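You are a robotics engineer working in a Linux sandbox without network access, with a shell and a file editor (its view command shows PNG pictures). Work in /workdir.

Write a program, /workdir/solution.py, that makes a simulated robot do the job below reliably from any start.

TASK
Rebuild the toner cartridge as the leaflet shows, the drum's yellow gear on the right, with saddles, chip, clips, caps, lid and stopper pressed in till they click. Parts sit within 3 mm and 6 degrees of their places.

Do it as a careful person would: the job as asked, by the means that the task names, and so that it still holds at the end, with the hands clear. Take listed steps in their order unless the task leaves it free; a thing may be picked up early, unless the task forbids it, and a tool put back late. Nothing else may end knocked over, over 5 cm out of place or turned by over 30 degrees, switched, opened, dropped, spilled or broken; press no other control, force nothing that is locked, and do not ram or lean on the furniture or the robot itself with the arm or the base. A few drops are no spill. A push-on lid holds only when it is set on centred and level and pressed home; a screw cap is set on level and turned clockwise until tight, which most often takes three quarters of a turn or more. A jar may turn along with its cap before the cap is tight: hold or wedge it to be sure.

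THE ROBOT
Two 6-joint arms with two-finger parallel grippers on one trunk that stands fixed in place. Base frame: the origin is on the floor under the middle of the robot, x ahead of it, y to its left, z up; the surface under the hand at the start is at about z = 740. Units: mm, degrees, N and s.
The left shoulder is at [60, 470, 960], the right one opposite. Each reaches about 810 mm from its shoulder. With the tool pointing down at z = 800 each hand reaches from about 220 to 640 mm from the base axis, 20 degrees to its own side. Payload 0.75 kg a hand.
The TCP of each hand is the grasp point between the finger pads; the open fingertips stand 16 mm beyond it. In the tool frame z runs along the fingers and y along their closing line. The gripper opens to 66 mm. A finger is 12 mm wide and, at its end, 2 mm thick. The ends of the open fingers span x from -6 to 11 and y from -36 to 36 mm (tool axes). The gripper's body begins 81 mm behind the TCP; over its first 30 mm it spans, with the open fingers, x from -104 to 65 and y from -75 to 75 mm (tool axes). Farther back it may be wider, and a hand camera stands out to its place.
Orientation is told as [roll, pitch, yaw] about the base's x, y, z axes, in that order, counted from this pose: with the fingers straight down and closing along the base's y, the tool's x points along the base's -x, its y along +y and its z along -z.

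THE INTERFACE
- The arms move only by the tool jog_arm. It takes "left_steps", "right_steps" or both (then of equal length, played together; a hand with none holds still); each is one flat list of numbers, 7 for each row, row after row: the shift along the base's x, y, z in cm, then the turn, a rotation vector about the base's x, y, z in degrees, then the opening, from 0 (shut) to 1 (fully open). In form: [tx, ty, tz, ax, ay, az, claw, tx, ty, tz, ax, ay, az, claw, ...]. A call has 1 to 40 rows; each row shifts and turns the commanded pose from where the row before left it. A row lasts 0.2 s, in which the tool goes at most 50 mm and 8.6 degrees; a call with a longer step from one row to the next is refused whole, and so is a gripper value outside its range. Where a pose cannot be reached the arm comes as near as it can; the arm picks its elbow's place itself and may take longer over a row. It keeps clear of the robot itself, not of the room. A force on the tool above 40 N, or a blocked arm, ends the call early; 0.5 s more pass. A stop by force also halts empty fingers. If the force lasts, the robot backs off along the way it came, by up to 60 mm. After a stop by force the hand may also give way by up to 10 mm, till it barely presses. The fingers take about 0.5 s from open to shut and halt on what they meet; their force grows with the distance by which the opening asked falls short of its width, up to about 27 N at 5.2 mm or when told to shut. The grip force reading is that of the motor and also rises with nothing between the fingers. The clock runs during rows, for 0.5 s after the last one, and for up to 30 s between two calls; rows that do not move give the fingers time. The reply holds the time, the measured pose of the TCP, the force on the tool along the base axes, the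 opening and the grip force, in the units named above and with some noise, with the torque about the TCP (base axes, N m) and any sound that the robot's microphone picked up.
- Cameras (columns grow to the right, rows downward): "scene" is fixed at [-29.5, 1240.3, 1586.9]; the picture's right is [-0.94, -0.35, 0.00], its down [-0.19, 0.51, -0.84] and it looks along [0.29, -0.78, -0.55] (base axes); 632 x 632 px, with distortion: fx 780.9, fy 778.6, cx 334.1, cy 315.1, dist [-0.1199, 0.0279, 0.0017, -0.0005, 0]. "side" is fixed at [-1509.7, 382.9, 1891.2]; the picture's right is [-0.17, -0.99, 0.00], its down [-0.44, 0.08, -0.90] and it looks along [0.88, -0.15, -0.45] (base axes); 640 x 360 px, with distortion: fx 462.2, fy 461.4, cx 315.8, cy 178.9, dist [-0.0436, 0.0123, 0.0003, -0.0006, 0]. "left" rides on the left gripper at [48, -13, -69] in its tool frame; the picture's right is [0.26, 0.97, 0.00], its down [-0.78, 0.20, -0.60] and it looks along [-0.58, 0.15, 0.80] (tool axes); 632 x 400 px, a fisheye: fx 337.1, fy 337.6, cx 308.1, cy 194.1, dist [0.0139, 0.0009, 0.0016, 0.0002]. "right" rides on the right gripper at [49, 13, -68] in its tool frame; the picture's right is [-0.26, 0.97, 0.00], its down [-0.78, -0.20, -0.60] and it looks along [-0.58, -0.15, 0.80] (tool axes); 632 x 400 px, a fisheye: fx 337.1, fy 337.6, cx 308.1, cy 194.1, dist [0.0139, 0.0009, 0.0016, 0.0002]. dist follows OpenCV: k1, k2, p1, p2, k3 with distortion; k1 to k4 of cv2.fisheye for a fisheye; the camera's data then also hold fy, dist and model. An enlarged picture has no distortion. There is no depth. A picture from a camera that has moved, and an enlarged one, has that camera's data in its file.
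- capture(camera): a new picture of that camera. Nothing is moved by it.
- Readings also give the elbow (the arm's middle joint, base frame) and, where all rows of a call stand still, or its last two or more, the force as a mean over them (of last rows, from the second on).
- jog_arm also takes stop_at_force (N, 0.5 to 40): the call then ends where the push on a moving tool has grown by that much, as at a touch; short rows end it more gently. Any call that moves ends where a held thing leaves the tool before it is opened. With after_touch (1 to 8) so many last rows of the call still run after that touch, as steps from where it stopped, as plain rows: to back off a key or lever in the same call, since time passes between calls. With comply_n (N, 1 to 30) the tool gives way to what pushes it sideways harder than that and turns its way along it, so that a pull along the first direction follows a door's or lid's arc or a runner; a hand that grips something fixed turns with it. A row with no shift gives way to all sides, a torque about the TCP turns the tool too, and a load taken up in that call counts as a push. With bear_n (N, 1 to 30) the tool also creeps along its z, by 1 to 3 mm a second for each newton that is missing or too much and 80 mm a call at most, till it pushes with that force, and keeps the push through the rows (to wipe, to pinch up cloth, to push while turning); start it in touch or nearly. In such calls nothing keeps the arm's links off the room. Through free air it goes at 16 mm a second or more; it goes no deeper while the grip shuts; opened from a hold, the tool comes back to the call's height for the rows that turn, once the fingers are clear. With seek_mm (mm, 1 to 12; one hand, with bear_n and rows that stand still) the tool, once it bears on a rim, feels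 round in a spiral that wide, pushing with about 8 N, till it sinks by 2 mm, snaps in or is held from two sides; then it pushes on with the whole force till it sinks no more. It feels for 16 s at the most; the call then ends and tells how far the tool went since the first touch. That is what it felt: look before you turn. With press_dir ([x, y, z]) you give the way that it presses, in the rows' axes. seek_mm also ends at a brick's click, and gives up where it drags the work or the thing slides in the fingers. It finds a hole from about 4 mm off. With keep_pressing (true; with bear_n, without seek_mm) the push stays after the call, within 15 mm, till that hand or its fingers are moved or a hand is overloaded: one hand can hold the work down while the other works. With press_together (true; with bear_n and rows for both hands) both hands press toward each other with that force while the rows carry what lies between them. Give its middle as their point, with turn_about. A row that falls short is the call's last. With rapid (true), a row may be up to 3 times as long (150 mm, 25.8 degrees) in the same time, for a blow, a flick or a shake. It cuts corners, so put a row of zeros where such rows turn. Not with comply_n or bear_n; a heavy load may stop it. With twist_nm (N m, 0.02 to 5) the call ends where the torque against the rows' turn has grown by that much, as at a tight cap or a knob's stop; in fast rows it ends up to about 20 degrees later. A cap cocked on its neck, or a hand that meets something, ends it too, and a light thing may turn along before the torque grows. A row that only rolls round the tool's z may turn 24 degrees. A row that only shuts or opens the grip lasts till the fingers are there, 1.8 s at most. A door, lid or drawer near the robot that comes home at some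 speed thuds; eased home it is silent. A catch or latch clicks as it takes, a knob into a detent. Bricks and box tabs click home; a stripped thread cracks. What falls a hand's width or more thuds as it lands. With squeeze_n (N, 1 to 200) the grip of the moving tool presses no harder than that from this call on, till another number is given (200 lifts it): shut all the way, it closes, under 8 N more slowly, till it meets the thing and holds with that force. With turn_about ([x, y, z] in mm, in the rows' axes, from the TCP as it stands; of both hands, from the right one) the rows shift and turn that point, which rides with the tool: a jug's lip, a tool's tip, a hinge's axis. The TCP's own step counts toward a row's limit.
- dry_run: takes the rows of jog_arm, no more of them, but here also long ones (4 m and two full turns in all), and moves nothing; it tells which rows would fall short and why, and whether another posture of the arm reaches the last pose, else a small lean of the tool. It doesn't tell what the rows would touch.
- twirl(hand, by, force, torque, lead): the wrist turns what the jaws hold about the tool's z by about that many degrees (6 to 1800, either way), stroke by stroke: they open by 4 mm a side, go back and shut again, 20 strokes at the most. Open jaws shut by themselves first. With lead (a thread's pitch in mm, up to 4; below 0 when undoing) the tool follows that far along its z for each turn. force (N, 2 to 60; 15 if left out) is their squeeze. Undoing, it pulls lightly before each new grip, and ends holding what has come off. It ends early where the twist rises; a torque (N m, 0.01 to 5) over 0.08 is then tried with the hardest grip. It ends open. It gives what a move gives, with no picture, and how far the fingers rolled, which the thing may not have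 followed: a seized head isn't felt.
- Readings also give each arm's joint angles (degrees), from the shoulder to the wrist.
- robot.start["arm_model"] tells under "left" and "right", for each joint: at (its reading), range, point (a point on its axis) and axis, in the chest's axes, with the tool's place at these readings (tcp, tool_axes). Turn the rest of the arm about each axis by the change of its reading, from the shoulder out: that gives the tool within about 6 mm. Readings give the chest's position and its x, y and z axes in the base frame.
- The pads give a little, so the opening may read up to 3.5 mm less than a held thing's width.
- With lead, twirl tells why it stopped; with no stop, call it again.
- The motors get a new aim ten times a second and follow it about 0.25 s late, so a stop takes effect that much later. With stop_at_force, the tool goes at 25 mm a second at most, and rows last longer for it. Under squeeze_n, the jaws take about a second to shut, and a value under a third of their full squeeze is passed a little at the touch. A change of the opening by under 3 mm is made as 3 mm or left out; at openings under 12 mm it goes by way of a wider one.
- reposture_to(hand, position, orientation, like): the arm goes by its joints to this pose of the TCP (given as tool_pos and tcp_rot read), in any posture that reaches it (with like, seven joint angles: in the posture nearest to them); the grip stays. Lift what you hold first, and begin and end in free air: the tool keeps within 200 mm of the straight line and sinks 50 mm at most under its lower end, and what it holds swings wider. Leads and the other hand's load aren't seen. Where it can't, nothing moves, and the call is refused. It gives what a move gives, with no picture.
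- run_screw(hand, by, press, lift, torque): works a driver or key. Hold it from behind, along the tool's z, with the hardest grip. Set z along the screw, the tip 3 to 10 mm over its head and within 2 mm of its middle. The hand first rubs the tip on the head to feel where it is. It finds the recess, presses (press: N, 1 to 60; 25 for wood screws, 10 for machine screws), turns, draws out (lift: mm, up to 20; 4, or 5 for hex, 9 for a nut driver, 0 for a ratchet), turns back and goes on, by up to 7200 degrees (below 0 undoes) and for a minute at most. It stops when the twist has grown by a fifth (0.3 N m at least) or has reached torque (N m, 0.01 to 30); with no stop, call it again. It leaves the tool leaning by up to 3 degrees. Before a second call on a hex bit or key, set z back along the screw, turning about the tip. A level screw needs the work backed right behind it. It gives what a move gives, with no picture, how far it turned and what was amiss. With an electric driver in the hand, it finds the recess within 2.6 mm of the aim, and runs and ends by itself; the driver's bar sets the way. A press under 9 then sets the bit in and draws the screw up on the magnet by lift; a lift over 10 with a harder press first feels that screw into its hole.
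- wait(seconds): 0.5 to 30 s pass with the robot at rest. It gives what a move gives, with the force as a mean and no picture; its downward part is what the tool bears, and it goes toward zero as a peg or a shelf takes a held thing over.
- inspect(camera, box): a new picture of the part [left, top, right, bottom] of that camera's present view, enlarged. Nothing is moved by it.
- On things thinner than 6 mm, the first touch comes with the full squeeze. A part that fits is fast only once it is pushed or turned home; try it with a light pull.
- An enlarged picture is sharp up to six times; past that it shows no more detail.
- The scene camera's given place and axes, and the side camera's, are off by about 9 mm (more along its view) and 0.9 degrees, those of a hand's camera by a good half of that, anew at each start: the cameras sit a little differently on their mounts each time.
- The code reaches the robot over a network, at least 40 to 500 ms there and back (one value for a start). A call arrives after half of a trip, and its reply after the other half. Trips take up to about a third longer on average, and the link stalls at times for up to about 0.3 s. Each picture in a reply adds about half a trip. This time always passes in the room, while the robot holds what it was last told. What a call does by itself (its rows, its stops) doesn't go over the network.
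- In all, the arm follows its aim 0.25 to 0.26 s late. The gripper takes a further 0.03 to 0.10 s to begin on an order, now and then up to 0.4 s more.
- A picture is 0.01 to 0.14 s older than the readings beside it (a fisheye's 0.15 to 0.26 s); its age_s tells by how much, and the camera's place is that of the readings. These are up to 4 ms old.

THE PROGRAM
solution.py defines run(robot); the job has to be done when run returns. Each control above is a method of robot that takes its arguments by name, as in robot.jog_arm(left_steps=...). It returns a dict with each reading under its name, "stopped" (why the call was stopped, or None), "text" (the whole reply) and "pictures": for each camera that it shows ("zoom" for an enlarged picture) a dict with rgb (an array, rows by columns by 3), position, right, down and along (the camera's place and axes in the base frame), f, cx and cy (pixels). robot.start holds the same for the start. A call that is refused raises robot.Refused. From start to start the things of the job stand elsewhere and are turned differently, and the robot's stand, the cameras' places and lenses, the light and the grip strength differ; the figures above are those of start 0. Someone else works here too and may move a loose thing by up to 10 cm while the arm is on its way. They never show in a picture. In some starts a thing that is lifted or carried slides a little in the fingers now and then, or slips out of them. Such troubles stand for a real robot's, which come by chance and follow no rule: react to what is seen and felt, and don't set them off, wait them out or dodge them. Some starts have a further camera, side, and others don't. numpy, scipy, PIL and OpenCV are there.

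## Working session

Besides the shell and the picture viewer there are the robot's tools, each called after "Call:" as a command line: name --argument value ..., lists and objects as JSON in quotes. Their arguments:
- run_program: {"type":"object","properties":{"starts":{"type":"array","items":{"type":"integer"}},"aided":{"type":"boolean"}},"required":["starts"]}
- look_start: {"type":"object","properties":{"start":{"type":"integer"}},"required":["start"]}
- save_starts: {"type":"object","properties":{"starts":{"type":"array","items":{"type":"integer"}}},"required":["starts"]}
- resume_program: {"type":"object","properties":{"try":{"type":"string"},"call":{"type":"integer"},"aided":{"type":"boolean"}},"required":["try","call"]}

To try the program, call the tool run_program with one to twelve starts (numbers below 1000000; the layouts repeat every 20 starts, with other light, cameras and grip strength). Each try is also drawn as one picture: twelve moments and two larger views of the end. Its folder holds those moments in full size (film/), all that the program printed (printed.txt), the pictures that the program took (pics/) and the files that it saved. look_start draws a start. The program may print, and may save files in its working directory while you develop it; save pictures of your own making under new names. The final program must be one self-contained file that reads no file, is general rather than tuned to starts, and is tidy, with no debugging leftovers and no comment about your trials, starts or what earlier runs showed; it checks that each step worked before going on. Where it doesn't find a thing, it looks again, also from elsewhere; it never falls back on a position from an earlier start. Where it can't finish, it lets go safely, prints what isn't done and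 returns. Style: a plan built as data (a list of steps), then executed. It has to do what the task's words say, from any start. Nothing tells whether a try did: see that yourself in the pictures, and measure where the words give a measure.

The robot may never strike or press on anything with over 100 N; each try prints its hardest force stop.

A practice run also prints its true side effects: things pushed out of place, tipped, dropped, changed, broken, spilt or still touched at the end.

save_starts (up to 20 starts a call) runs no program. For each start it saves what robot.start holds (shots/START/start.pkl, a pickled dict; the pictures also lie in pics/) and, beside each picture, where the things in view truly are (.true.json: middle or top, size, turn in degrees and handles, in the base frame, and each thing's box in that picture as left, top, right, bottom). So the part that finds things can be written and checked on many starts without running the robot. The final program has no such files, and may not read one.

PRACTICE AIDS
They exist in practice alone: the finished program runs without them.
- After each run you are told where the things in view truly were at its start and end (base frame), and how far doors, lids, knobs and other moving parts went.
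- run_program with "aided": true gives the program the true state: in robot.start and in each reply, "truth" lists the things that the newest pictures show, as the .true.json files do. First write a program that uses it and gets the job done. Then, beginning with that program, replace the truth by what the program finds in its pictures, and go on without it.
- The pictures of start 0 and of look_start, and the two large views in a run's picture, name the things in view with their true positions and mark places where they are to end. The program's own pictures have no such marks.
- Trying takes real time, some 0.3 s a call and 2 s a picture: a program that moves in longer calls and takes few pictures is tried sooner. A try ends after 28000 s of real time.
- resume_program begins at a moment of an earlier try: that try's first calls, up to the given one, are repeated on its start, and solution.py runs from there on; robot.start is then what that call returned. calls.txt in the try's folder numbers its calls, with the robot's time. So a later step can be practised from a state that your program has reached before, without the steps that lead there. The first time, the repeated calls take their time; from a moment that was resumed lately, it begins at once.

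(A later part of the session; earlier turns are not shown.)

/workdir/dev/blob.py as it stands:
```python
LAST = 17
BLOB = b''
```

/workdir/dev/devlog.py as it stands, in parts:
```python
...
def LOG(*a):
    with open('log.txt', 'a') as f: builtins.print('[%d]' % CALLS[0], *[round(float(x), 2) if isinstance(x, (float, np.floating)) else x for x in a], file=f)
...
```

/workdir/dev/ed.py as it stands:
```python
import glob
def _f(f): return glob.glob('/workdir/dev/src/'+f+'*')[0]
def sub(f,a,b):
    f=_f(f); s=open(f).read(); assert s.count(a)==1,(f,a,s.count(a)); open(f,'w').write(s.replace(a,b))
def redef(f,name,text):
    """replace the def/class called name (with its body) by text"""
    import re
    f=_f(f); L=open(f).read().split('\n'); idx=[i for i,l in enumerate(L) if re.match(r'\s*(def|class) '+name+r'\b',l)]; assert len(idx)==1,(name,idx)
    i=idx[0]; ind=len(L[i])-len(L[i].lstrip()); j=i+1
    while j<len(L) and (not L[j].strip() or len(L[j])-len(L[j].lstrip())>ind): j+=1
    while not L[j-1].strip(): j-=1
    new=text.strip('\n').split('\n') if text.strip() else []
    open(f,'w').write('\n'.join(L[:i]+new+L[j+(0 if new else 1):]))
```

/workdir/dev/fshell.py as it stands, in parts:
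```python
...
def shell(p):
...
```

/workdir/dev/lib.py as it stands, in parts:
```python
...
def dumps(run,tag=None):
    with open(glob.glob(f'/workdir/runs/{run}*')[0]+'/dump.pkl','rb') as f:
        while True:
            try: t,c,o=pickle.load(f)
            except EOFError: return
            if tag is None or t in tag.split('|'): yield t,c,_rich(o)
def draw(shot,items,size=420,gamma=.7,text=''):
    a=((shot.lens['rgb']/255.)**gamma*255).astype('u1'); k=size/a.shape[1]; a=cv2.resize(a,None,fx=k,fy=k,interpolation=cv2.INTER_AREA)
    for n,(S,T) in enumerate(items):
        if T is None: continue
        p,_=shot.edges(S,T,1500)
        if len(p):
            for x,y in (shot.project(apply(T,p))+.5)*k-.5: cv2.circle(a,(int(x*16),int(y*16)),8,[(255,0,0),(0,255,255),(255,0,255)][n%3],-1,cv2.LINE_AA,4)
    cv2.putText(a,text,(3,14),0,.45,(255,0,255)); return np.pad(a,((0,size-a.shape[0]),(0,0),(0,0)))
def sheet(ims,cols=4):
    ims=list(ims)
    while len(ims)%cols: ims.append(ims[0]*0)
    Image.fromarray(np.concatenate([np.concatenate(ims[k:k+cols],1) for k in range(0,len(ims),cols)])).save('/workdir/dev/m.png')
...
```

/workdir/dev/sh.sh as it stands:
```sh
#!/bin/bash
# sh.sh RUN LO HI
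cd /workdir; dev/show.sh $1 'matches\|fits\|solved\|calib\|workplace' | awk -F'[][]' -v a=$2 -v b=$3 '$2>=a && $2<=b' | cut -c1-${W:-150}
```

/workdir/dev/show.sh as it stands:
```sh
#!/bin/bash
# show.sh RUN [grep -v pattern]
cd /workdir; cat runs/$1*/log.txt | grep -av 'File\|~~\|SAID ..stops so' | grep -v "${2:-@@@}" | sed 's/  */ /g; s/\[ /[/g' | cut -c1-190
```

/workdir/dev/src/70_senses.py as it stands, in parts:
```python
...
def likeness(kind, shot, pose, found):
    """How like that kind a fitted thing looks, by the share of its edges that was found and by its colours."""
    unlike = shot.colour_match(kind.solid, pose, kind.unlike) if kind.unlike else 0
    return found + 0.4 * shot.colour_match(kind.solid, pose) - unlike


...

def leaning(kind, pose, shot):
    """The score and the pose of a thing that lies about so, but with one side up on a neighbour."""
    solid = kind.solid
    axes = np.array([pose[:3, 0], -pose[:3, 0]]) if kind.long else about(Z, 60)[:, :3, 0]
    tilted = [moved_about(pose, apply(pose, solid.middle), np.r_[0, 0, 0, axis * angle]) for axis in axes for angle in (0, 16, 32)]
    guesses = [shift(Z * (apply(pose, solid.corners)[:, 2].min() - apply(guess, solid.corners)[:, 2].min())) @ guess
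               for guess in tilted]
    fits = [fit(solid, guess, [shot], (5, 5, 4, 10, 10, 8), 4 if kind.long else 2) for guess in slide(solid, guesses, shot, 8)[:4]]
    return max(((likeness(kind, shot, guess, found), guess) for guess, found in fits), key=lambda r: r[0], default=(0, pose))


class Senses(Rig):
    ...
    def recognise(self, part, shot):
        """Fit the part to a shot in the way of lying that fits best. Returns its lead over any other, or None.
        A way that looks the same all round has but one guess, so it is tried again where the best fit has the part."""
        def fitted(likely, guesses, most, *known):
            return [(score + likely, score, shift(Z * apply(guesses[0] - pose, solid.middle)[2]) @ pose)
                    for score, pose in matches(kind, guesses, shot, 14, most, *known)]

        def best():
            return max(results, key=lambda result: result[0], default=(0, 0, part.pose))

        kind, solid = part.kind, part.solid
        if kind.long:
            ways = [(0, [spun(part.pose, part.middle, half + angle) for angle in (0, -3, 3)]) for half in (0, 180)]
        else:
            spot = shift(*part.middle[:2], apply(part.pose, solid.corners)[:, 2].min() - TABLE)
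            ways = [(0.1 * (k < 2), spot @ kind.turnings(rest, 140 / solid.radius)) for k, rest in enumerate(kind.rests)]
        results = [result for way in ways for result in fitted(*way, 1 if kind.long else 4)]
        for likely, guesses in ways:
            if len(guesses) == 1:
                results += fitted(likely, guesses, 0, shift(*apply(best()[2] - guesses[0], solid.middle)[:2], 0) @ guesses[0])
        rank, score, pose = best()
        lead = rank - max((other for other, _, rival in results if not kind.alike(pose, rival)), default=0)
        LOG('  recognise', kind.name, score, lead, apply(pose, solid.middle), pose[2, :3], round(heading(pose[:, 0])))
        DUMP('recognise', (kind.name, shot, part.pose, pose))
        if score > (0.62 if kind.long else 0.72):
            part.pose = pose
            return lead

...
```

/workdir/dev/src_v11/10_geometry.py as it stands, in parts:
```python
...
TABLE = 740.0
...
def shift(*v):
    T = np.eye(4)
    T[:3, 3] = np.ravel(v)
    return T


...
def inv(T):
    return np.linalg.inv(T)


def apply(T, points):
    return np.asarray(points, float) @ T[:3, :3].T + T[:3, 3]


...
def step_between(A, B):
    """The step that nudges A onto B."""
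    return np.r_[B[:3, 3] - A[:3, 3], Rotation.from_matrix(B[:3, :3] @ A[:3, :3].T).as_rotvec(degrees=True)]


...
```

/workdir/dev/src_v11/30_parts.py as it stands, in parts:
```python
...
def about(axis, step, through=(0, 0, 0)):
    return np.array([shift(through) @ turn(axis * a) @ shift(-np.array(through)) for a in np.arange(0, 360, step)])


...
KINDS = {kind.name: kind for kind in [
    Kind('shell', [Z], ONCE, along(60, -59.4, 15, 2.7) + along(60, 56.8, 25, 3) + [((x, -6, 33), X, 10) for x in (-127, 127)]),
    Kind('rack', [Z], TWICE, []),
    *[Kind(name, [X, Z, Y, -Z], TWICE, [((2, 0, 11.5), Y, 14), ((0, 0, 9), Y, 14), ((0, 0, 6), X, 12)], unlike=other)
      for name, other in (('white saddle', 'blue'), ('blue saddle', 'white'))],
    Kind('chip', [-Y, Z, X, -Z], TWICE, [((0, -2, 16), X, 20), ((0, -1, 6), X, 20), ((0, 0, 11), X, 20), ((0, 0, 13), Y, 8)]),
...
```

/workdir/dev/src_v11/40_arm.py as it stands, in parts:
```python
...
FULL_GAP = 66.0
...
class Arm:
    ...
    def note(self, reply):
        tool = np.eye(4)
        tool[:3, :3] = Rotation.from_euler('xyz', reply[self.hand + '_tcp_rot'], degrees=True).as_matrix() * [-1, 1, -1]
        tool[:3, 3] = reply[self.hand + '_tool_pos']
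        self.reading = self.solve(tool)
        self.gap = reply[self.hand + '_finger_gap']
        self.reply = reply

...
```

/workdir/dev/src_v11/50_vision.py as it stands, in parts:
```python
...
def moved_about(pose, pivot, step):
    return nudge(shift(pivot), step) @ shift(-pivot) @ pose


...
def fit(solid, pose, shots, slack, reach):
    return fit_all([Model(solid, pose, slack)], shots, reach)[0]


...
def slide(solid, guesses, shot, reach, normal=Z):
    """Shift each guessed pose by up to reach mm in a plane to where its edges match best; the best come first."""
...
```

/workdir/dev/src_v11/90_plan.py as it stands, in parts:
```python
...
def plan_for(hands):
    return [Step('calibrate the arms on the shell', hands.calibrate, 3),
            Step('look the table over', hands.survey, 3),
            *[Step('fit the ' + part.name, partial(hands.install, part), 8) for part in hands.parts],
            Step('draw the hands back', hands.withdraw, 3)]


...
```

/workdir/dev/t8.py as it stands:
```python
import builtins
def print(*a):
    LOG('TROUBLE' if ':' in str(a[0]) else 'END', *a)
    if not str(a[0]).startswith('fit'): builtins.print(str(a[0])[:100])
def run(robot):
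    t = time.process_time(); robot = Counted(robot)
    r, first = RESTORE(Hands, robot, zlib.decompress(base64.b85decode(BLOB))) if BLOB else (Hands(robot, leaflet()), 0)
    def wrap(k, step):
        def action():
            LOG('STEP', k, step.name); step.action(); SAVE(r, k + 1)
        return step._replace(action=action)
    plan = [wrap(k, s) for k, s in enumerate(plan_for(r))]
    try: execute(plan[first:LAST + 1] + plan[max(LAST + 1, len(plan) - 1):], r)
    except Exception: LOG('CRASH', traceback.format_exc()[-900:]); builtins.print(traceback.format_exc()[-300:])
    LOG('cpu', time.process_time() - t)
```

View /workdir/dev/m.png

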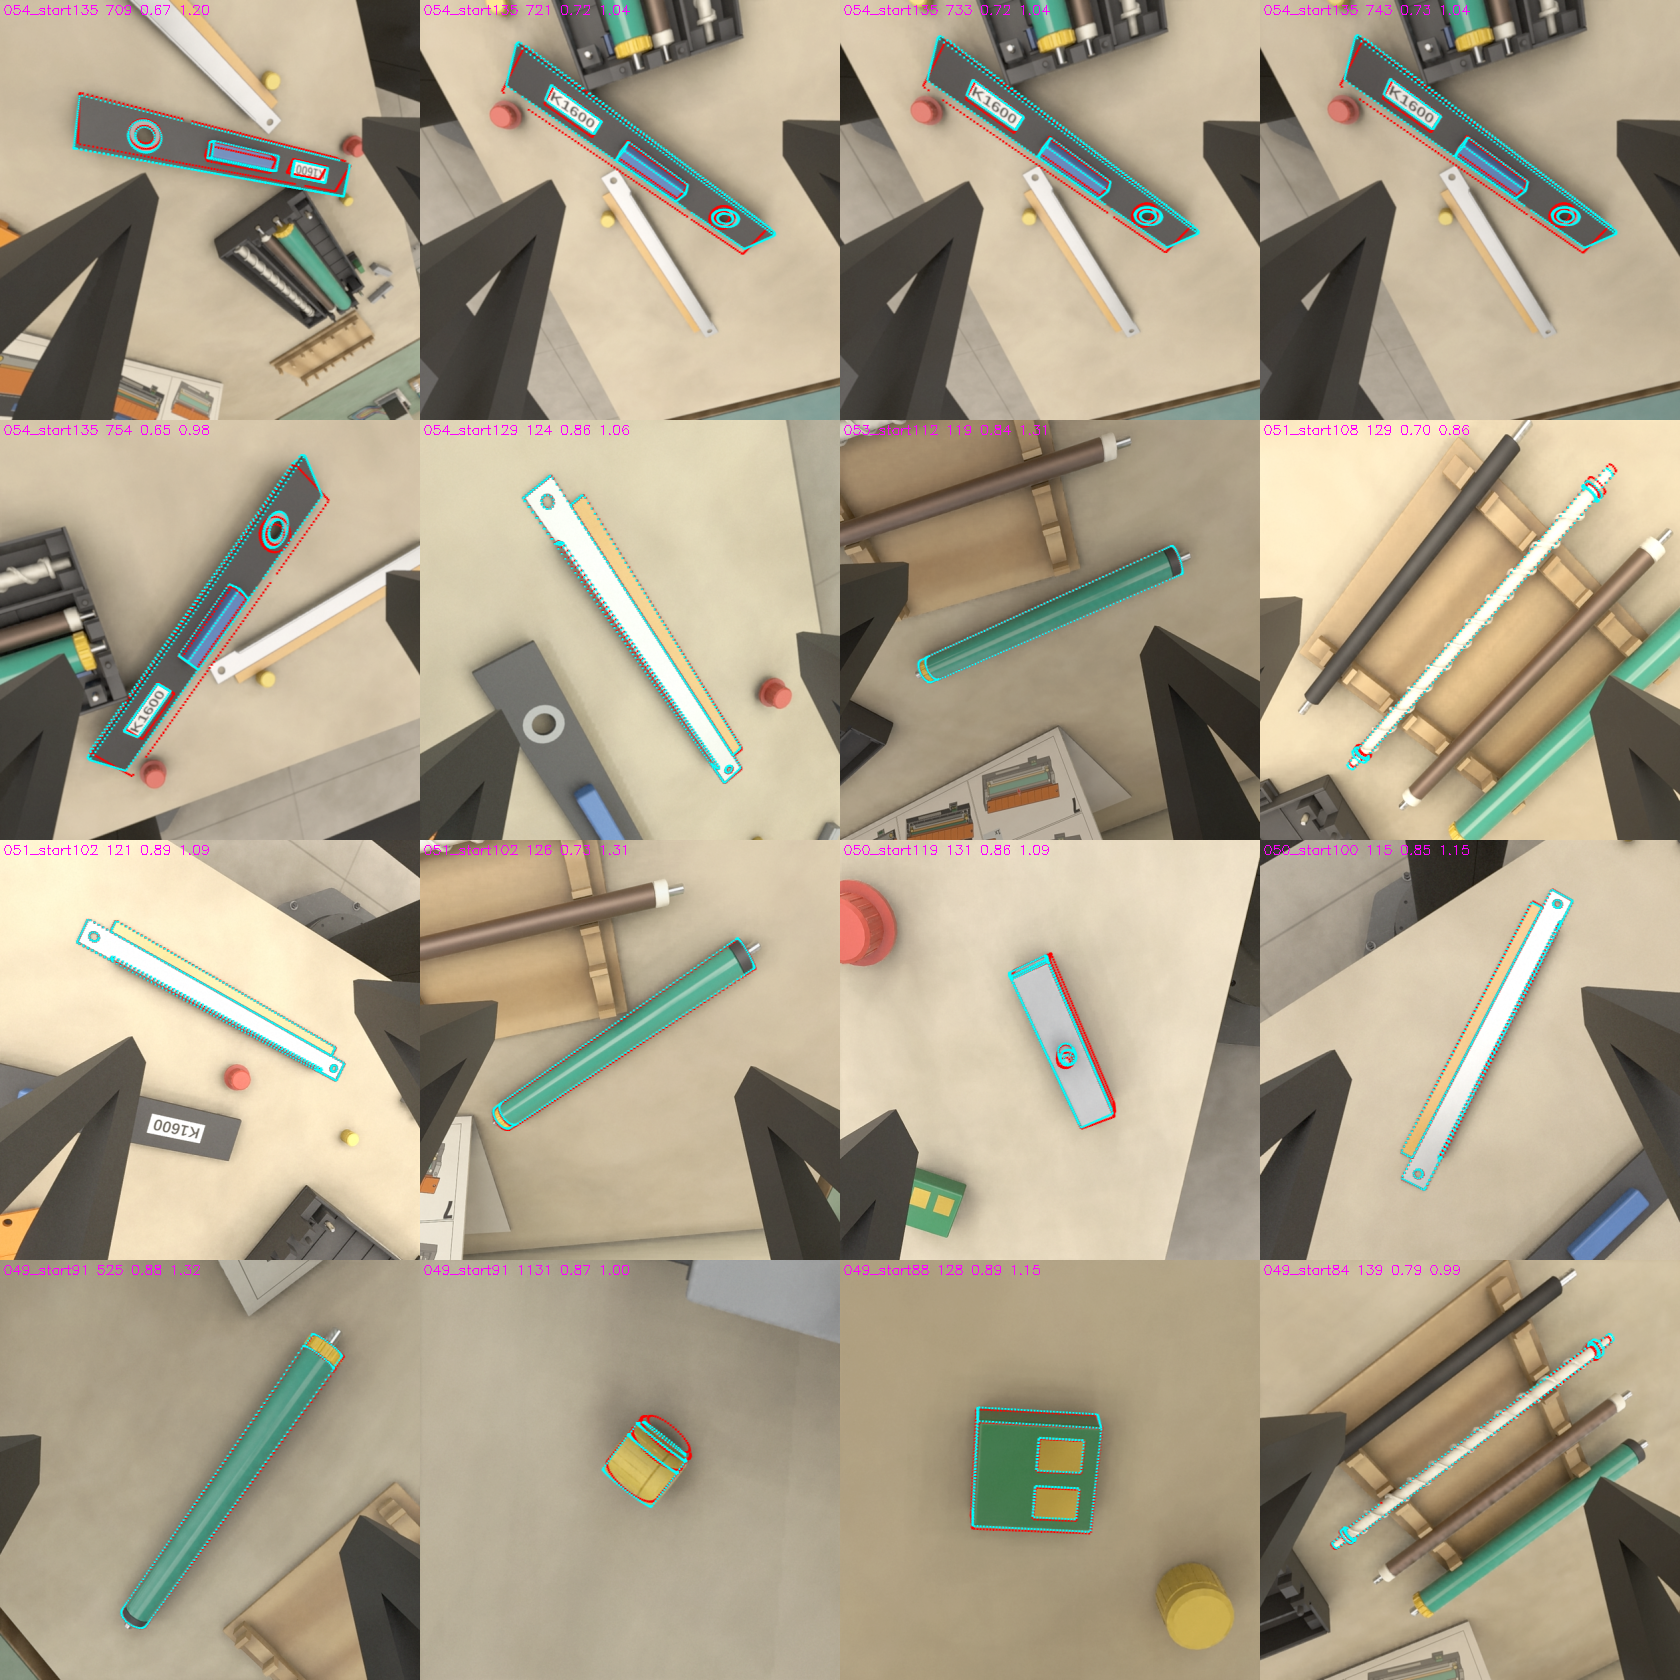

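```bash
cd /workdir; export OMP_NUM_THREADS=1 OPENBLAS_NUM_THREADS=1; python3 - <<'E'
exec(open('/workdir/dev/ed.py').read())
sub('70','''        LOG('  recognise', kind.name, score, lead,''','''        if 0.3 < score < 0.75 and (tilted := leaning(kind, pose, shot))[0] > 0.9:
            LOG('  leaning', score, tilted[0], step_between(pose, tilted[1]))
            score, pose = tilted
        LOG('  recognise', kind.name, score, lead,''')
redef('70','leaning','''def leaning(kind, pose, shot):
    """The score and the pose of a thing that lies about so, but with one side up on a neighbour."""
    solid, middle = kind.solid, apply(pose, kind.solid.middle)
    axes = np.array([pose[:3, 0], -pose[:3, 0]]) if kind.long else about(Z, 60)[:, :3, 0]
    guesses = [moved_about(pose, middle, np.r_[0, 0, 0, axis * angle]) for axis in axes for angle in (0, 16, 32)]
    guesses = [shift(Z * (underside(solid, pose) - underside(solid, guess))) @ guess for guess in guesses]
    fits = [fit(solid, guess, [shot], (5, 5, 4, 10, 10, 8), 4 if kind.long else 2)
            for guess in slide(solid, guesses, shot, 8)[:4]]
    return max(((likeness(kind, shot, *result), result[0]) for result in fits), key=lambda result: result[0], default=(0, pose))
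''')
sub('90','partial(hands.install, part), 8)','partial(hands.install, part), 12)')
E
grep -n "\[:, 2\].min()" dev/src/*; cat dev/src/10_geo* dev/src/20_solid*; sed -n 150,260p dev/src/40_arm*
```

```text
dev/src/30_parts.py:105:        return shift(-middle[0], -middle[1], TABLE - round(apply(R, self.solid.corners)[:, 2].min() * 2 - 0.4) / 2) @ R
dev/src/40_arm.py:98:        return min(apply(pose, solid.corners)[:, 2].min() for solid, pose, _ in self.bodies(q, self.gap) + self.load(q))
dev/src/70_senses.py:260:            spot = shift(*part.middle[:2], apply(part.pose, solid.corners)[:, 2].min() - TABLE)
dev/src/80_hands.py:118:            lowest, due = (apply(pose, part.solid.corners)[:, 2].min() for pose in (planned @ inv(arm.grasp), transfer.end))
dev/src/80_hands.py:236:            self.move(arm, shift(Z * (entry + 11 - miss()[:, 2].min())) @ arm.tool, 4)
import re
from collections import namedtuple
from functools import cache, cached_property, partial
from itertools import product

import cv2
import numpy as np
from scipy.linalg import block_diag
from scipy.optimize import least_squares
from scipy.spatial.transform import Rotation

TABLE = 740.0
X, Y, Z = np.eye(3)


class Trouble(Exception):
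    """A step did not work out; it may be tried again."""


# ---------------------------------------------------------------- poses (4 x 4, mm and degrees)

def unit(v):
    return v / np.maximum(np.linalg.norm(v, axis=-1, keepdims=True), 1e-12)


def shift(*v):
    T = np.eye(4)
    T[:3, 3] = np.ravel(v)
    return T


def turn(vector):
    T = np.eye(4)
    T[:3, :3] = cv2.Rodrigues(np.radians(np.asarray(vector, float)))[0]
    return T


def inv(T):
    return np.linalg.inv(T)


def apply(T, points):
    return np.asarray(points, float) @ T[:3, :3].T + T[:3, 3]


def nudge(T, step):
    """T shifted by step[:3] and turned about its own origin by step[3:], along the outer axes."""
    moved = turn(step[3:]) @ T
    moved[:3, 3] = T[:3, 3] + step[:3]
    return moved


def step_between(A, B):
    """The step that nudges A onto B."""
    return np.r_[B[:3, 3] - A[:3, 3], Rotation.from_matrix(B[:3, :3] @ A[:3, :3].T).as_rotvec(degrees=True)]


def heading(v):
    return np.degrees(np.arctan2(v[1], v[0]))

# ---------------------------------------------------------------- solids made of convex pieces

# A piece spans two rings of corners. Of a round one only the outline shows; a shiny one shows no true edges.
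Piece = namedtuple('Piece', 'a b paint round shiny', defaults=(None, False, False))


def prism(axis, low, high, outline, paint=None):
    outline = np.array(outline, float)
    return Piece(np.insert(outline, axis, low, 1), np.insert(outline, axis, high, 1), paint)


def rectangle(x0, x1, y0, y1, z):
    return np.array([(x0, y0, z), (x1, y0, z), (x1, y1, z), (x0, y1, z)], float)


def box(x0, x1, y0, y1, z0, z1, paint=None):
    return Piece(rectangle(x0, x1, y0, y1, z0), rectangle(x0, x1, y0, y1, z1), paint)


def rod(axis, low, high, radius, paint=None, at=(0, 0), taper=0.0, shiny=False):
    count = 12 if radius < 5 else 24
    angles = np.arange(count) * 2 * np.pi / count
    ring = np.c_[np.cos(angles), np.sin(angles)]
    return Piece(np.insert(at + ring * radius, axis, low, 1), np.insert(at + ring * (radius - taper), axis, high, 1),
                 paint, True, shiny)


def mirrored(pieces, axis=0):
    flip = 1 - 2 * np.eye(3)[axis]
    return pieces + [p._replace(a=p.a * flip, b=p.b * flip) for p in pieces]


def spaced(length, pitch):
    count = max(1, round(length / pitch))
    return (np.arange(count) + 0.5) / count


def faces_of(piece):
    """The corner lists of a piece's sides, then of its two ends."""
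    a, b = piece.a, piece.b
    return [np.array([a[i - 1], a[i], b[i], b[i - 1]]) for i in range(len(a))] + [a, b]


class Solid:
    """A union of pieces, with sample points on its edges (rim) and on its faces (skin)."""

    def __init__(self, pieces, pitch):
        self.pieces = pieces
        self.corners = np.concatenate([np.r_[p.a, p.b] for p in pieces])
        self.low, self.high = self.corners.min(0), self.corners.max(0)
        self.middle, self.radius = (self.low + self.high) / 2, np.linalg.norm(self.high - self.low) / 2
        planes = [[self.plane(face, p) for face in faces_of(p)] for p in pieces]
        self.first = np.cumsum([0] + [len(group) for group in planes[:-1]])
        self.planes = np.concatenate(planes).astype('f4')
        self.sample_edges(planes, pitch)
        self.sample_faces(planes, 2.5 * pitch)
        self.probes = np.r_[self.corners, self.rim[::2], self.skin]

    @staticmethod
    def plane(face, piece):
        normal = unit(np.cross(face, np.roll(face, -1, 0)).sum(0))
        normal *= np.sign((face.mean(0) - np.r_[piece.a, piece.b].mean(0)) @ normal)
        return np.r_[normal, normal @ face.mean(0)]

    def sample_edges(self, planes, pitch):
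        rows = []
        for p, group in zip(self.pieces, planes):
            n = len(p.a)
            for i in range(n):
                for u, v, other, soft in ((p.a[i - 1], p.a[i], n, False), (p.b[i - 1], p.b[i], n + 1, False),
                                          (p.a[i], p.b[i], (i + 1) % n, p.round)):
                    length = np.linalg.norm(v - u)
                    if length > 0.3 and not p.shiny:
                        same = np.r_[(v - u) / length, group[i][:3], group[other][:3], soft]
                        rows += [np.r_[u + (v - u) * s, same] for s in spaced(length, pitch * np.clip(length / 40, 1, 2))]
        rows = np.array(rows)
        at, along, one, two, soft = *np.split(rows[:, :12], 4, 1), rows[:, 12] > 0
        filled = sum((self.depth(at + 0.08 * (np.cos(t) * one + np.sin(t) * np.cross(along, one))) < 0).astype(int)
                     for t in (np.arange(24) + 0.5) * np.pi / 12)
        keep = np.where(soft, self.depth(at + 0.1 * unit(one + two)) > 0, (filled != 12) & (filled < 23))
        self.rim, self.along, self.sides, self.soft = at[keep], along[keep], (one[keep], two[keep]), soft[keep]

    def sample_faces(self, planes, pitch):
        rows, paints = [], []
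        for p, group in zip(self.pieces, planes):
            for face, plane in zip(faces_of(p), group):
                if len(face) == 4:
                    u, v = face[1] - face[0], face[2] - face[3]
                    points = [(face[0] + u * s) * (1 - t) + (face[3] + v * s) * t
                              for s in spaced(np.linalg.norm(u), pitch)
                              for t in spaced(np.linalg.norm(face[3] - face[0]), pitch)]
                else:
                    centre = face.mean(0)
                    points = [centre + (corner - centre) * s for corner in face[::2]
                              for s in spaced(np.linalg.norm(corner - centre), pitch)]
                rows += [np.r_[point, plane[:3]] for point in points]
                paints += [p.paint] * len(points)
        rows = np.array(rows)
        keep = self.depth(rows[:, :3] + 0.05 * rows[:, 3:]) > 0
        self.skin, self.normals, self.paints = rows[keep, :3], rows[keep, 3:], np.array(paints)[keep]

    def depth(self, points):
        """Roughly how far outside the points are; negative inside."""
        return np.maximum.reduceat(points.astype('f4') @ self.planes[:, :3].T - self.planes[:, 3], self.first, 1).min(1)

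    def hides(self, eye, points, grow=-0.04):
        room = (self.planes[:, 3] + grow - self.planes[:, :3] @ eye).astype('f4')
        rate = (points - eye).astype('f4') @ self.planes[:, :3].T
        ahead = rate > -1e-6
        cross = room / np.where(np.abs(rate) < 1e-6, 1e-6, rate)
        enter = np.maximum.reduceat(np.where(ahead, 0, cross), self.first, 1)
        leave = np.minimum.reduceat(np.where(ahead, cross, 1), self.first, 1)
        return (enter < np.minimum(leave, 1)).any(1)

    def outline(self, eye, most):
        """Points of the edges that show from the eye, and the edges' directions there."""
        one, two = (((eye - self.rim) * side).sum(1) > 0 for side in self.sides)
        shown = thinned(np.flatnonzero(np.where(self.soft, one != two, one | two)), 2 * most)
        shown = shown[~self.hides(eye, self.rim[shown])]
        return self.rim[shown], self.along[shown]


def thinned(items, most):
    return items[np.linspace(0, len(items) - 1, min(len(items), most)).astype(int)]


# A solid at a pose, and how many millimetres others must keep away from it.
Body = namedtuple('Body', 'solid pose margin', defaults=(0.0,))


def clearance(points, bodies):
    return np.min([solid.depth(apply(inv(pose), points)) for solid, pose, _ in bodies], 0)


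def touches(movers, obstacles, margin=0.0):
    for mover in movers:
        centre = apply(mover.pose, mover.solid.middle)
        for solid, pose, own_margin in obstacles:
            near, back = margin + mover.margin + own_margin, inv(pose)
            spot = apply(back, centre)
            if np.linalg.norm(spot - np.clip(spot, solid.low, solid.high)) < mover.solid.radius + near:
                points = apply(back @ mover.pose, mover.solid.probes)
                points = points[((points > solid.low - near) & (points < solid.high + near)).all(1)]
                if len(points) and solid.depth(points).min() < near:
                    return True
    return False
        for q in path:
            moving = np.abs(q - at) > 0.03
            at, way = np.where(moving, q, at), np.where(moving, np.sign(q - at), way)
            aims.append(at + way * STICTION)
        self.command(aims + [aims[-1]] * 2 + ([] if hold else [aims[-1], at]))
        self.aim = self.aim + trust * (self.angles - at)

    def advance(self, step):
        """Go on by a step the way that the joints already pull. Only rows that do not turn are followed finely."""
        change = self.solve(shift(step) @ self.tool) - self.angles
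        count = max(1, round(np.linalg.norm(step) / 2))
        self.command([self.aim + change * k / count for k in range(1, count + 1)] + [self.aim + change] * 2, turning=False)

    def approach(self, goal, way, points, within):
        """Come up to a goal along a way, again and again till the points, given in the tool's frame, are on course."""
        start = shift(-way * 7) @ goal
        for attempt in range(12):
            self.follow(self.line(self.tool, start, 6) + self.line(start, goal, 3), hold=True, trust=0.6 if attempt else 1.0)
            miss = np.linalg.norm(np.cross(apply(self.tool, points) - apply(goal, points), way), axis=1).max()
            if miss < within * (1 + attempt / 10):
                break
        LOG('    approach', attempt + 1, miss)

    def relax(self):
        self.command([self.angles] * 2)

    def grip(self, opening):
        self.opening = opening
        self.play(STILL * 3)

    def command(self, aims, turning=True):
        """Take the joints' commands through these angles."""
        poses = [self.forward(q - self.offset + SAG) for q in [self.aim, *aims]]
        rows, self.aim = [], aims[-1]
        for a, b in zip(poses, poses[1:]):
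            step = step_between(a, b) * np.repeat([1, turning], 3)
            count = int(max(np.linalg.norm(step[:3]) / 48, np.linalg.norm(step[3:]) / 8.3)) + 1
            rows += [step / count] * count
        self.play(rows)

    def play(self, rows):
        """Send rows (mm and degrees)."""
        claw = float(np.clip(self.opening / FULL_GAP, 0, 1))
        for k in range(0, len(rows), 40):
            flat = [float(v) for row in rows[k:k + 40] for v in (*row[:3] / 10, *row[3:], claw)]
            self.note(self.robot.jog_arm(**{self.hand + '_steps': flat}))
            self.twin.note(self.reply)
            self.sounds += clicks_in(self.reply)
            if self.reply['stopped']:
                self.aim = self.angles
                raise Trouble('the %s arm was stopped: %s' % (self.hand, self.reply['stopped']))


def eased(rows):
    count = int(rows * 1.5) + 2
    return (1 - np.cos(np.pi * np.arange(1, count + 1) / count)) / 2
```

```bash
cd /workdir; export OMP_NUM_THREADS=1 OPENBLAS_NUM_THREADS=1; python3 - <<'E'
exec(open('/workdir/dev/ed.py').read())
sub('20','''    def depth(self, points):''','''    def bottom(self, pose):
        return apply(pose, self.corners)[:, 2].min()

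    def depth(self, points):''')
sub('30','apply(R, self.solid.corners)[:, 2].min()','self.solid.bottom(R)')
sub('40','apply(pose, solid.corners)[:, 2].min() for','solid.bottom(pose) for')
sub('70','apply(part.pose, solid.corners)[:, 2].min() - TABLE','solid.bottom(part.pose) - TABLE')
sub('70','underside(solid, pose) - underside(solid, guess)','solid.bottom(pose) - solid.bottom(guess)')
sub('80','''            lowest, due = (apply(pose, part.solid.corners)[:, 2].min() for pose in (planned @ inv(arm.grasp), transfer.end))
            goal = shift(Z * max(due - lowest, 1)) @ planned''','''            hanging = part.solid.bottom(transfer.end) - part.solid.bottom(planned @ inv(arm.grasp))
            goal = shift(Z * max(hanging, 1)) @ planned''')
E
python3 dev/smoke.py x; cat dev/mk.sh; dev/mk.sh 10 054_start135 9
```

```text
#!/bin/bash
# mk.sh LAST [run step]: dev build that ends after step LAST, resumed from the state saved in that run before that step
cd /workdir; python3 - "$@" <<'PY'
import sys,glob,zlib,base64,re
a=sys.argv[1:]; blob=b''
if len(a)>1:
    d=glob.glob('runs/%s*'%a[1])[0]; c=int(re.search(r'\[(\d+)\] STATE %s\n'%a[2],open(d+'/log.txt').read()).group(1)); print('resume',d,'call',c)
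    blob=base64.b85encode(zlib.compress(open(d+'/state%04d.pkl'%c,'rb').read()))
open('dev/blob.py','w').write('LAST = %s\nBLOB = %r\n'%(a[0],blob))
PY
dev/build.sh dev/devlog.py dev/blob.py ${MAIN:-dev/t8.py}
resume runs/054_start135 call 598
2200 solution.py
```

```bash
cd /workdir; cat dev/t8.py; cat dev/build.sh dev/final.sh; sed -n '700,707p' runs/054_start135/calls.txt
```

```text
import builtins
def print(*a):
    LOG('TROUBLE' if ':' in str(a[0]) else 'END', *a)
    if not str(a[0]).startswith('fit'): builtins.print(str(a[0])[:100])
def run(robot):
    t = time.process_time(); robot = Counted(robot)
    r, first = RESTORE(Hands, robot, zlib.decompress(base64.b85decode(BLOB))) if BLOB else (Hands(robot, leaflet()), 0)
    def wrap(k, step):
        def action():
            LOG('STEP', k, step.name); step.action(); SAVE(r, k + 1)
        return step._replace(action=action)
    plan = [wrap(k, s) for k, s in enumerate(plan_for(r))]
    try: execute(plan[first:LAST + 1] + plan[max(LAST + 1, len(plan) - 1):], r)
    except Exception: LOG('CRASH', traceback.format_exc()[-900:]); builtins.print(traceback.format_exc()[-300:])
    LOG('cpu', time.process_time() - t)
#!/bin/bash
# build.sh [extra files]: concatenates the sources into solution.py
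cd /workdir; python3 - "$@" <<'PY'
import glob,sys
open('solution.py','w').write('\n\n\n'.join(open(f).read().strip('\n') for f in sorted(glob.glob('dev/src/*.py'))+sys.argv[1:])+'\n')
PY
python3 -m py_compile solution.py && wc -l solution.py; rm -rf __pycache__
#!/bin/bash
# final.sh [target]: the sources without logging
cd /workdir; python3 - "${1:-solution.py}" <<'PY'
import glob,sys,re
text='\n\n\n'.join(open(f).read().strip('\n') for f in sorted(glob.glob('dev/src/*.py')))+'\n'
text=re.sub(r'(?m)^ *(LOG|DUMP)\(.*\n','',text)
assert 'LOG' not in text and 'DUMP' not in text
compile(text,'x','exec')
open(sys.argv[1],'w').write(text)
print(text.count('\n'),'lines; longest',max(map(len,text.split('\n'))))
PY
700 2268.0 s jog_arm
701 2270.2 s jog_arm
702 2271.6 s jog_arm
703 2274.4 s jog_arm
704 2277.2 s jog_arm
705 2283.5 s jog_arm
706 2283.6 s inspect
707 2289.6 s jog_arm
```

```bash
cd /workdir; python3 - <<'E'
s=open('dev/t8.py').read()
s=s.replace("    def wrap(k, step):","""    if BLOB and MID:
        for a in r.arms: a.note(robot.start); a.aim = a.angles; a.opening = min(a.gap, FULL_GAP)
        r.shell.sure = False
    def wrap(k, step):""")
open('dev/t8.py','w').write(s)
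s=open('dev/mk.sh').read()
s=s.replace("""'LAST = %s\\nBLOB = %r\\n'%(a[0],blob)""","""'LAST = %s\\nMID = %s\\nBLOB = %r\\n'%(a[0],len(a)>3,blob)""")
open('dev/mk.sh','w').write(s)
E
dev/mk.sh 9 054_start135 9 mid; head -c 100 dev/blob.py
```

```text
resume runs/054_start135 call 598
2204 solution.py
LAST = 9
MID = True
BLOB = b'c%1EB30M=?!c72$s;&EO)hczX8&$!l)jKYg0*WB6{IUcR2*_rZDi#$N1Z>>u*os1*TeaHOT
```

Call:
resume_program --try "054_start135" --call 704

```text
start 135: the program ran to its end; ended at 2617 s after 89 calls; force stops 0; side effects: none; picture: runs/055_start135/film.png
truly, at the start (base frame, mm): cartridge shell middle [532.0, 32.0, 763.0], turned -78.0 degrees; charge roller middle [398.0, 347.0, 762.0], turned -88.0 degrees; toner auger middle [450.0, 348.0, 763.0], turned -88.0 degrees; developer roller middle [502.0, 350.0, 763.0], turned -88.0 degrees; imaging drum middle [554.0, 351.0, 768.0], turned -88.0 degrees; drum wiper middle [401.0, -197.0, 746.0], turned 88.0 degrees; drum cover middle [614.0, -369.0, 745.0], turned 91.0 degrees; white roller saddle middle [382.0, 150.0, 746.0], turned -145.0 degrees; wiper clip middle [312.0, -38.0, 746.0], turned -30.0 degrees; bearing cap middle [329.0, 123.0, 746.0], turned 24.0 degrees; blue roller saddle middle [395.0, 102.0, 747.0], turned -71.0 degrees; wiper clip middle [358.0, -211.0, 746.0], turned -165.0 degrees; bearing cap middle [321.0, 40.0, 746.0], turned -20.0 degrees; counter chip middle [393.0, 34.0, 744.0], turned -5.0 degrees; hopper lid middle [460.0, -260.0, 750.0], turned -90.0 degrees; hopper stopper middle [289.0, -103.0, 750.0], turned -9.0 degrees
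truly, at the end (base frame, mm): cartridge shell middle [398.0, 26.0, 763.0], turned -88.0 degrees; charge roller middle [380.0, 26.0, 756.0], turned -88.0 degrees; toner auger middle [447.0, 28.0, 756.0], turned 92.0 degrees; developer roller middle [412.0, 27.0, 767.0], turned 92.0 degrees; imaging drum middle [391.0, 27.0, 772.0], turned -88.0 degrees; drum wiper middle [369.0, -295.0, 746.0], turned 104.0 degrees; drum cover middle [614.0, -369.0, 745.0], turned 91.0 degrees; white roller saddle middle [376.0, 133.0, 751.0], turned -89.0 degrees; wiper clip middle [312.0, -38.0, 746.0], turned -30.0 degrees; bearing cap middle [321.0, 243.0, 750.0], turned -67.0 degrees; blue roller saddle middle [383.0, -82.0, 751.0], turned 92.0 degrees; wiper clip middle [330.0, -218.0, 746.0], turned -156.0 degrees; bearing cap middle [307.0, 169.0, 746.0], turned 23.0 degrees; counter chip middle [336.0, 94.0, 755.0], turned -88.0 degrees; hopper lid middle [446.0, 28.0, 777.0], turned -88.0 degrees; hopper stopper middle [283.0, -107.0, 750.0], turned -9.0 degrees
The cartridge is rebuilt.
```

```bash
cd /workdir; W=150 dev/sh.sh 055_start135 598 810 | grep -v background
```

```text
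[598] STEP 9 fit the lid
[604] find shell 0.63 [-2.68 1.49 -0.78 -0.53 0.95 0.02]
[604] plan lid 0.63 R(459,-261,up2)15°w14=0.3 R(442,26,up2)15°w14=0.4
[610] last look lid 0.07 [1.28 1.02 0.01 0. 0. 0.87]
[610] TROUBLE fit the lid: the lid is not where it was
[613] STEP 9 fit the lid
[616] find shell 0.64 [2.65 0.3 0.69 0.41 0.28 0.35]
[618] recognise lid 0.11 0.02 [459.8 -241.56 750.4 ] [-0. 0. 1.] 92
[639] candidate lid 0.9 [387.26 -180.94 750.48]
[641] leaning 0.61 1.09 [2.79 2.03 7.45 18.05 -22.19 0.03]
[641] recognise lid 1.09 0.14 [384.08 -182.95 756.64] [-0. 0.48 0.88] -51
[641] plan lid 1.85 R(387,-179,up2)41°w14=1.2 R(445,26,up2)30°w14=0.7
[644] last look lid 1.13 [0.64 -0.13 0.44 0.07 0.12 0.04]
[644] take lid right 26 [0.69 -0.17 0.46 0.07 0.12 0.04]
[646] approach 2 0.75
[647] close in -0.39 [0.65 -0.44 -0.88]
[648] gripped 13.0 14 [1.2 0.58 -1.11 0.29 -0.11 0.11]
[650] in hand lid 0.76 [0.13 0.26 0.65 -0.09 -0.44 -0.24] 13.0 True
[654] shell [0.12 0.34 0.35 0.08 0.1 0.25]
[654] in hand lid 0.81 [-0.66 -0.15 -1.17 0.53 1.38 0.57] 13.0 True
[654] joint 0.76 0.8 [0.18 0.22 0.46 0.15 0.16 0.2 ]
[658] observer True 1.0 [0.92]
[662] shell [-0.03 0.13 0.32 -0. -0. 0.16] [-1.34 -0.93 -0.42 -0.25 0.16 -0.13]
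[662] in hand lid 0.7 [0.78 -0.03 2.01 -1.08 -1.48 -0.66] 13.0 True
[662] joint 0.65 0.75 [0.12 -0.42 0.73 -0.01 0.03 -0.02]
[667] approach 5 0.93
[668] down (0, 0) [0.58 -0.45 0.87 0.57 -0.6 2.42]
[669] press 4 [0.56 0.49 -0.56] [5.8 4.6 5.7] 13.0
[670] press 8 [0.39 0.43 -0.65] [7.1 7.2 9.7] 13.0
[671] press 12 [0.1 0.26 -0.79] [4.2 2.7 13.4] 13.0
[672] press 16 [0.11 0.17 -0.88] [-2.5 -1.9 16.2] 13.0
[673] press 20 [-0.01 -0.08 -1.01] [-3.2 -3.1 17.9] 13.0
[674] press 24 [-0.12 -0.08 -1.51] [6.4 6.6 22. ] 13.0
[675] SAID ['heard: snap']
[675] press 28 [-0.12 -0.47 -2.3 ] [2.8 3.8 24. ] 13.0
[675] pressed True [1.03 -0.55 -1. 1.03 -0.82 -0.41]
[682] find shell 0.67 [-0.1 0.56 0.73 0.23 0.52 -0.22]
[682] STATE 10
[682] STEP 17 draw the hands back
[687] STATE 18
[687] END The cartridge is rebuilt.
[687] cpu 18.13
```

```bash
cd /workdir; export OMP_NUM_THREADS=1 OPENBLAS_NUM_THREADS=1; cat > dev/t_w.py <<'E'
exec(open('/workdir/dev/lib.py').read())
ims=[]
for run in ('054_start125','054_start126'):
  for part in ('auger','developer roller'):
    k=KINDS[part]; n=0
    for t,c,o in dumps(run,'hand'):
        if o[0][0]==part and len(o)>=5:
            for name,shot,a,b in o[-2:]: ims.append(draw(shot,[],size=400,gamma=1,text=part))
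            break
sheet(ims,4)
E
python3 dev/t_w.py; ls runs | head -30; ls runs/006* runs/005* 2>/dev/null | head -30; ls dev/*.png | head -40
```

```text
002_start1
003_start0
004_start0
005_start0
006_start0
007_start16
008_start16
009_start16
010_start16
011_start16
011_start3
011_start5
012_start16
012_start3
012_start5
013_start16
014_start16
015_start16
016_start16
017_start16
018_start16
019_start16
020_start20
020_start22
020_start23
020_start27
020_start30
020_start31
020_start34
020_start38
runs/005_start0:
calls.txt
film
film.png
pics
printed.txt
solution.py

runs/006_start0:
calls.txt
film
film.png
fric.pkl
pics
printed.txt
solution.py
dev/m.png
dev/m1.png
dev/m2.png
```

View /workdir/dev/m.png

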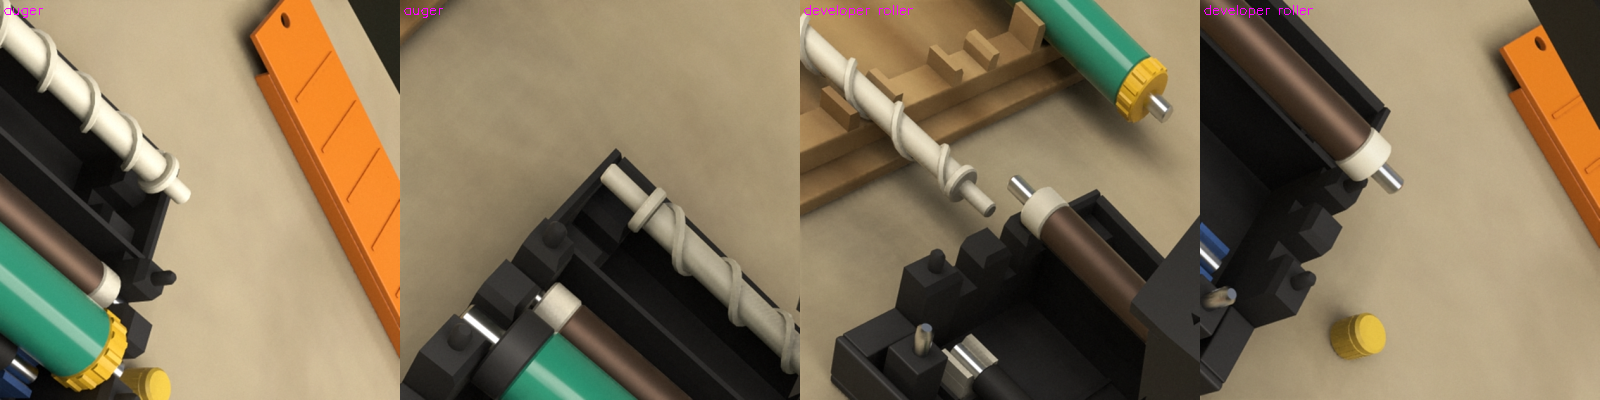

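```bash
cd /workdir; dev/mk.sh 17; rm -rf dev/src_v11; cp -r dev/src dev/src_v11
```

```text
2204 solution.py
```

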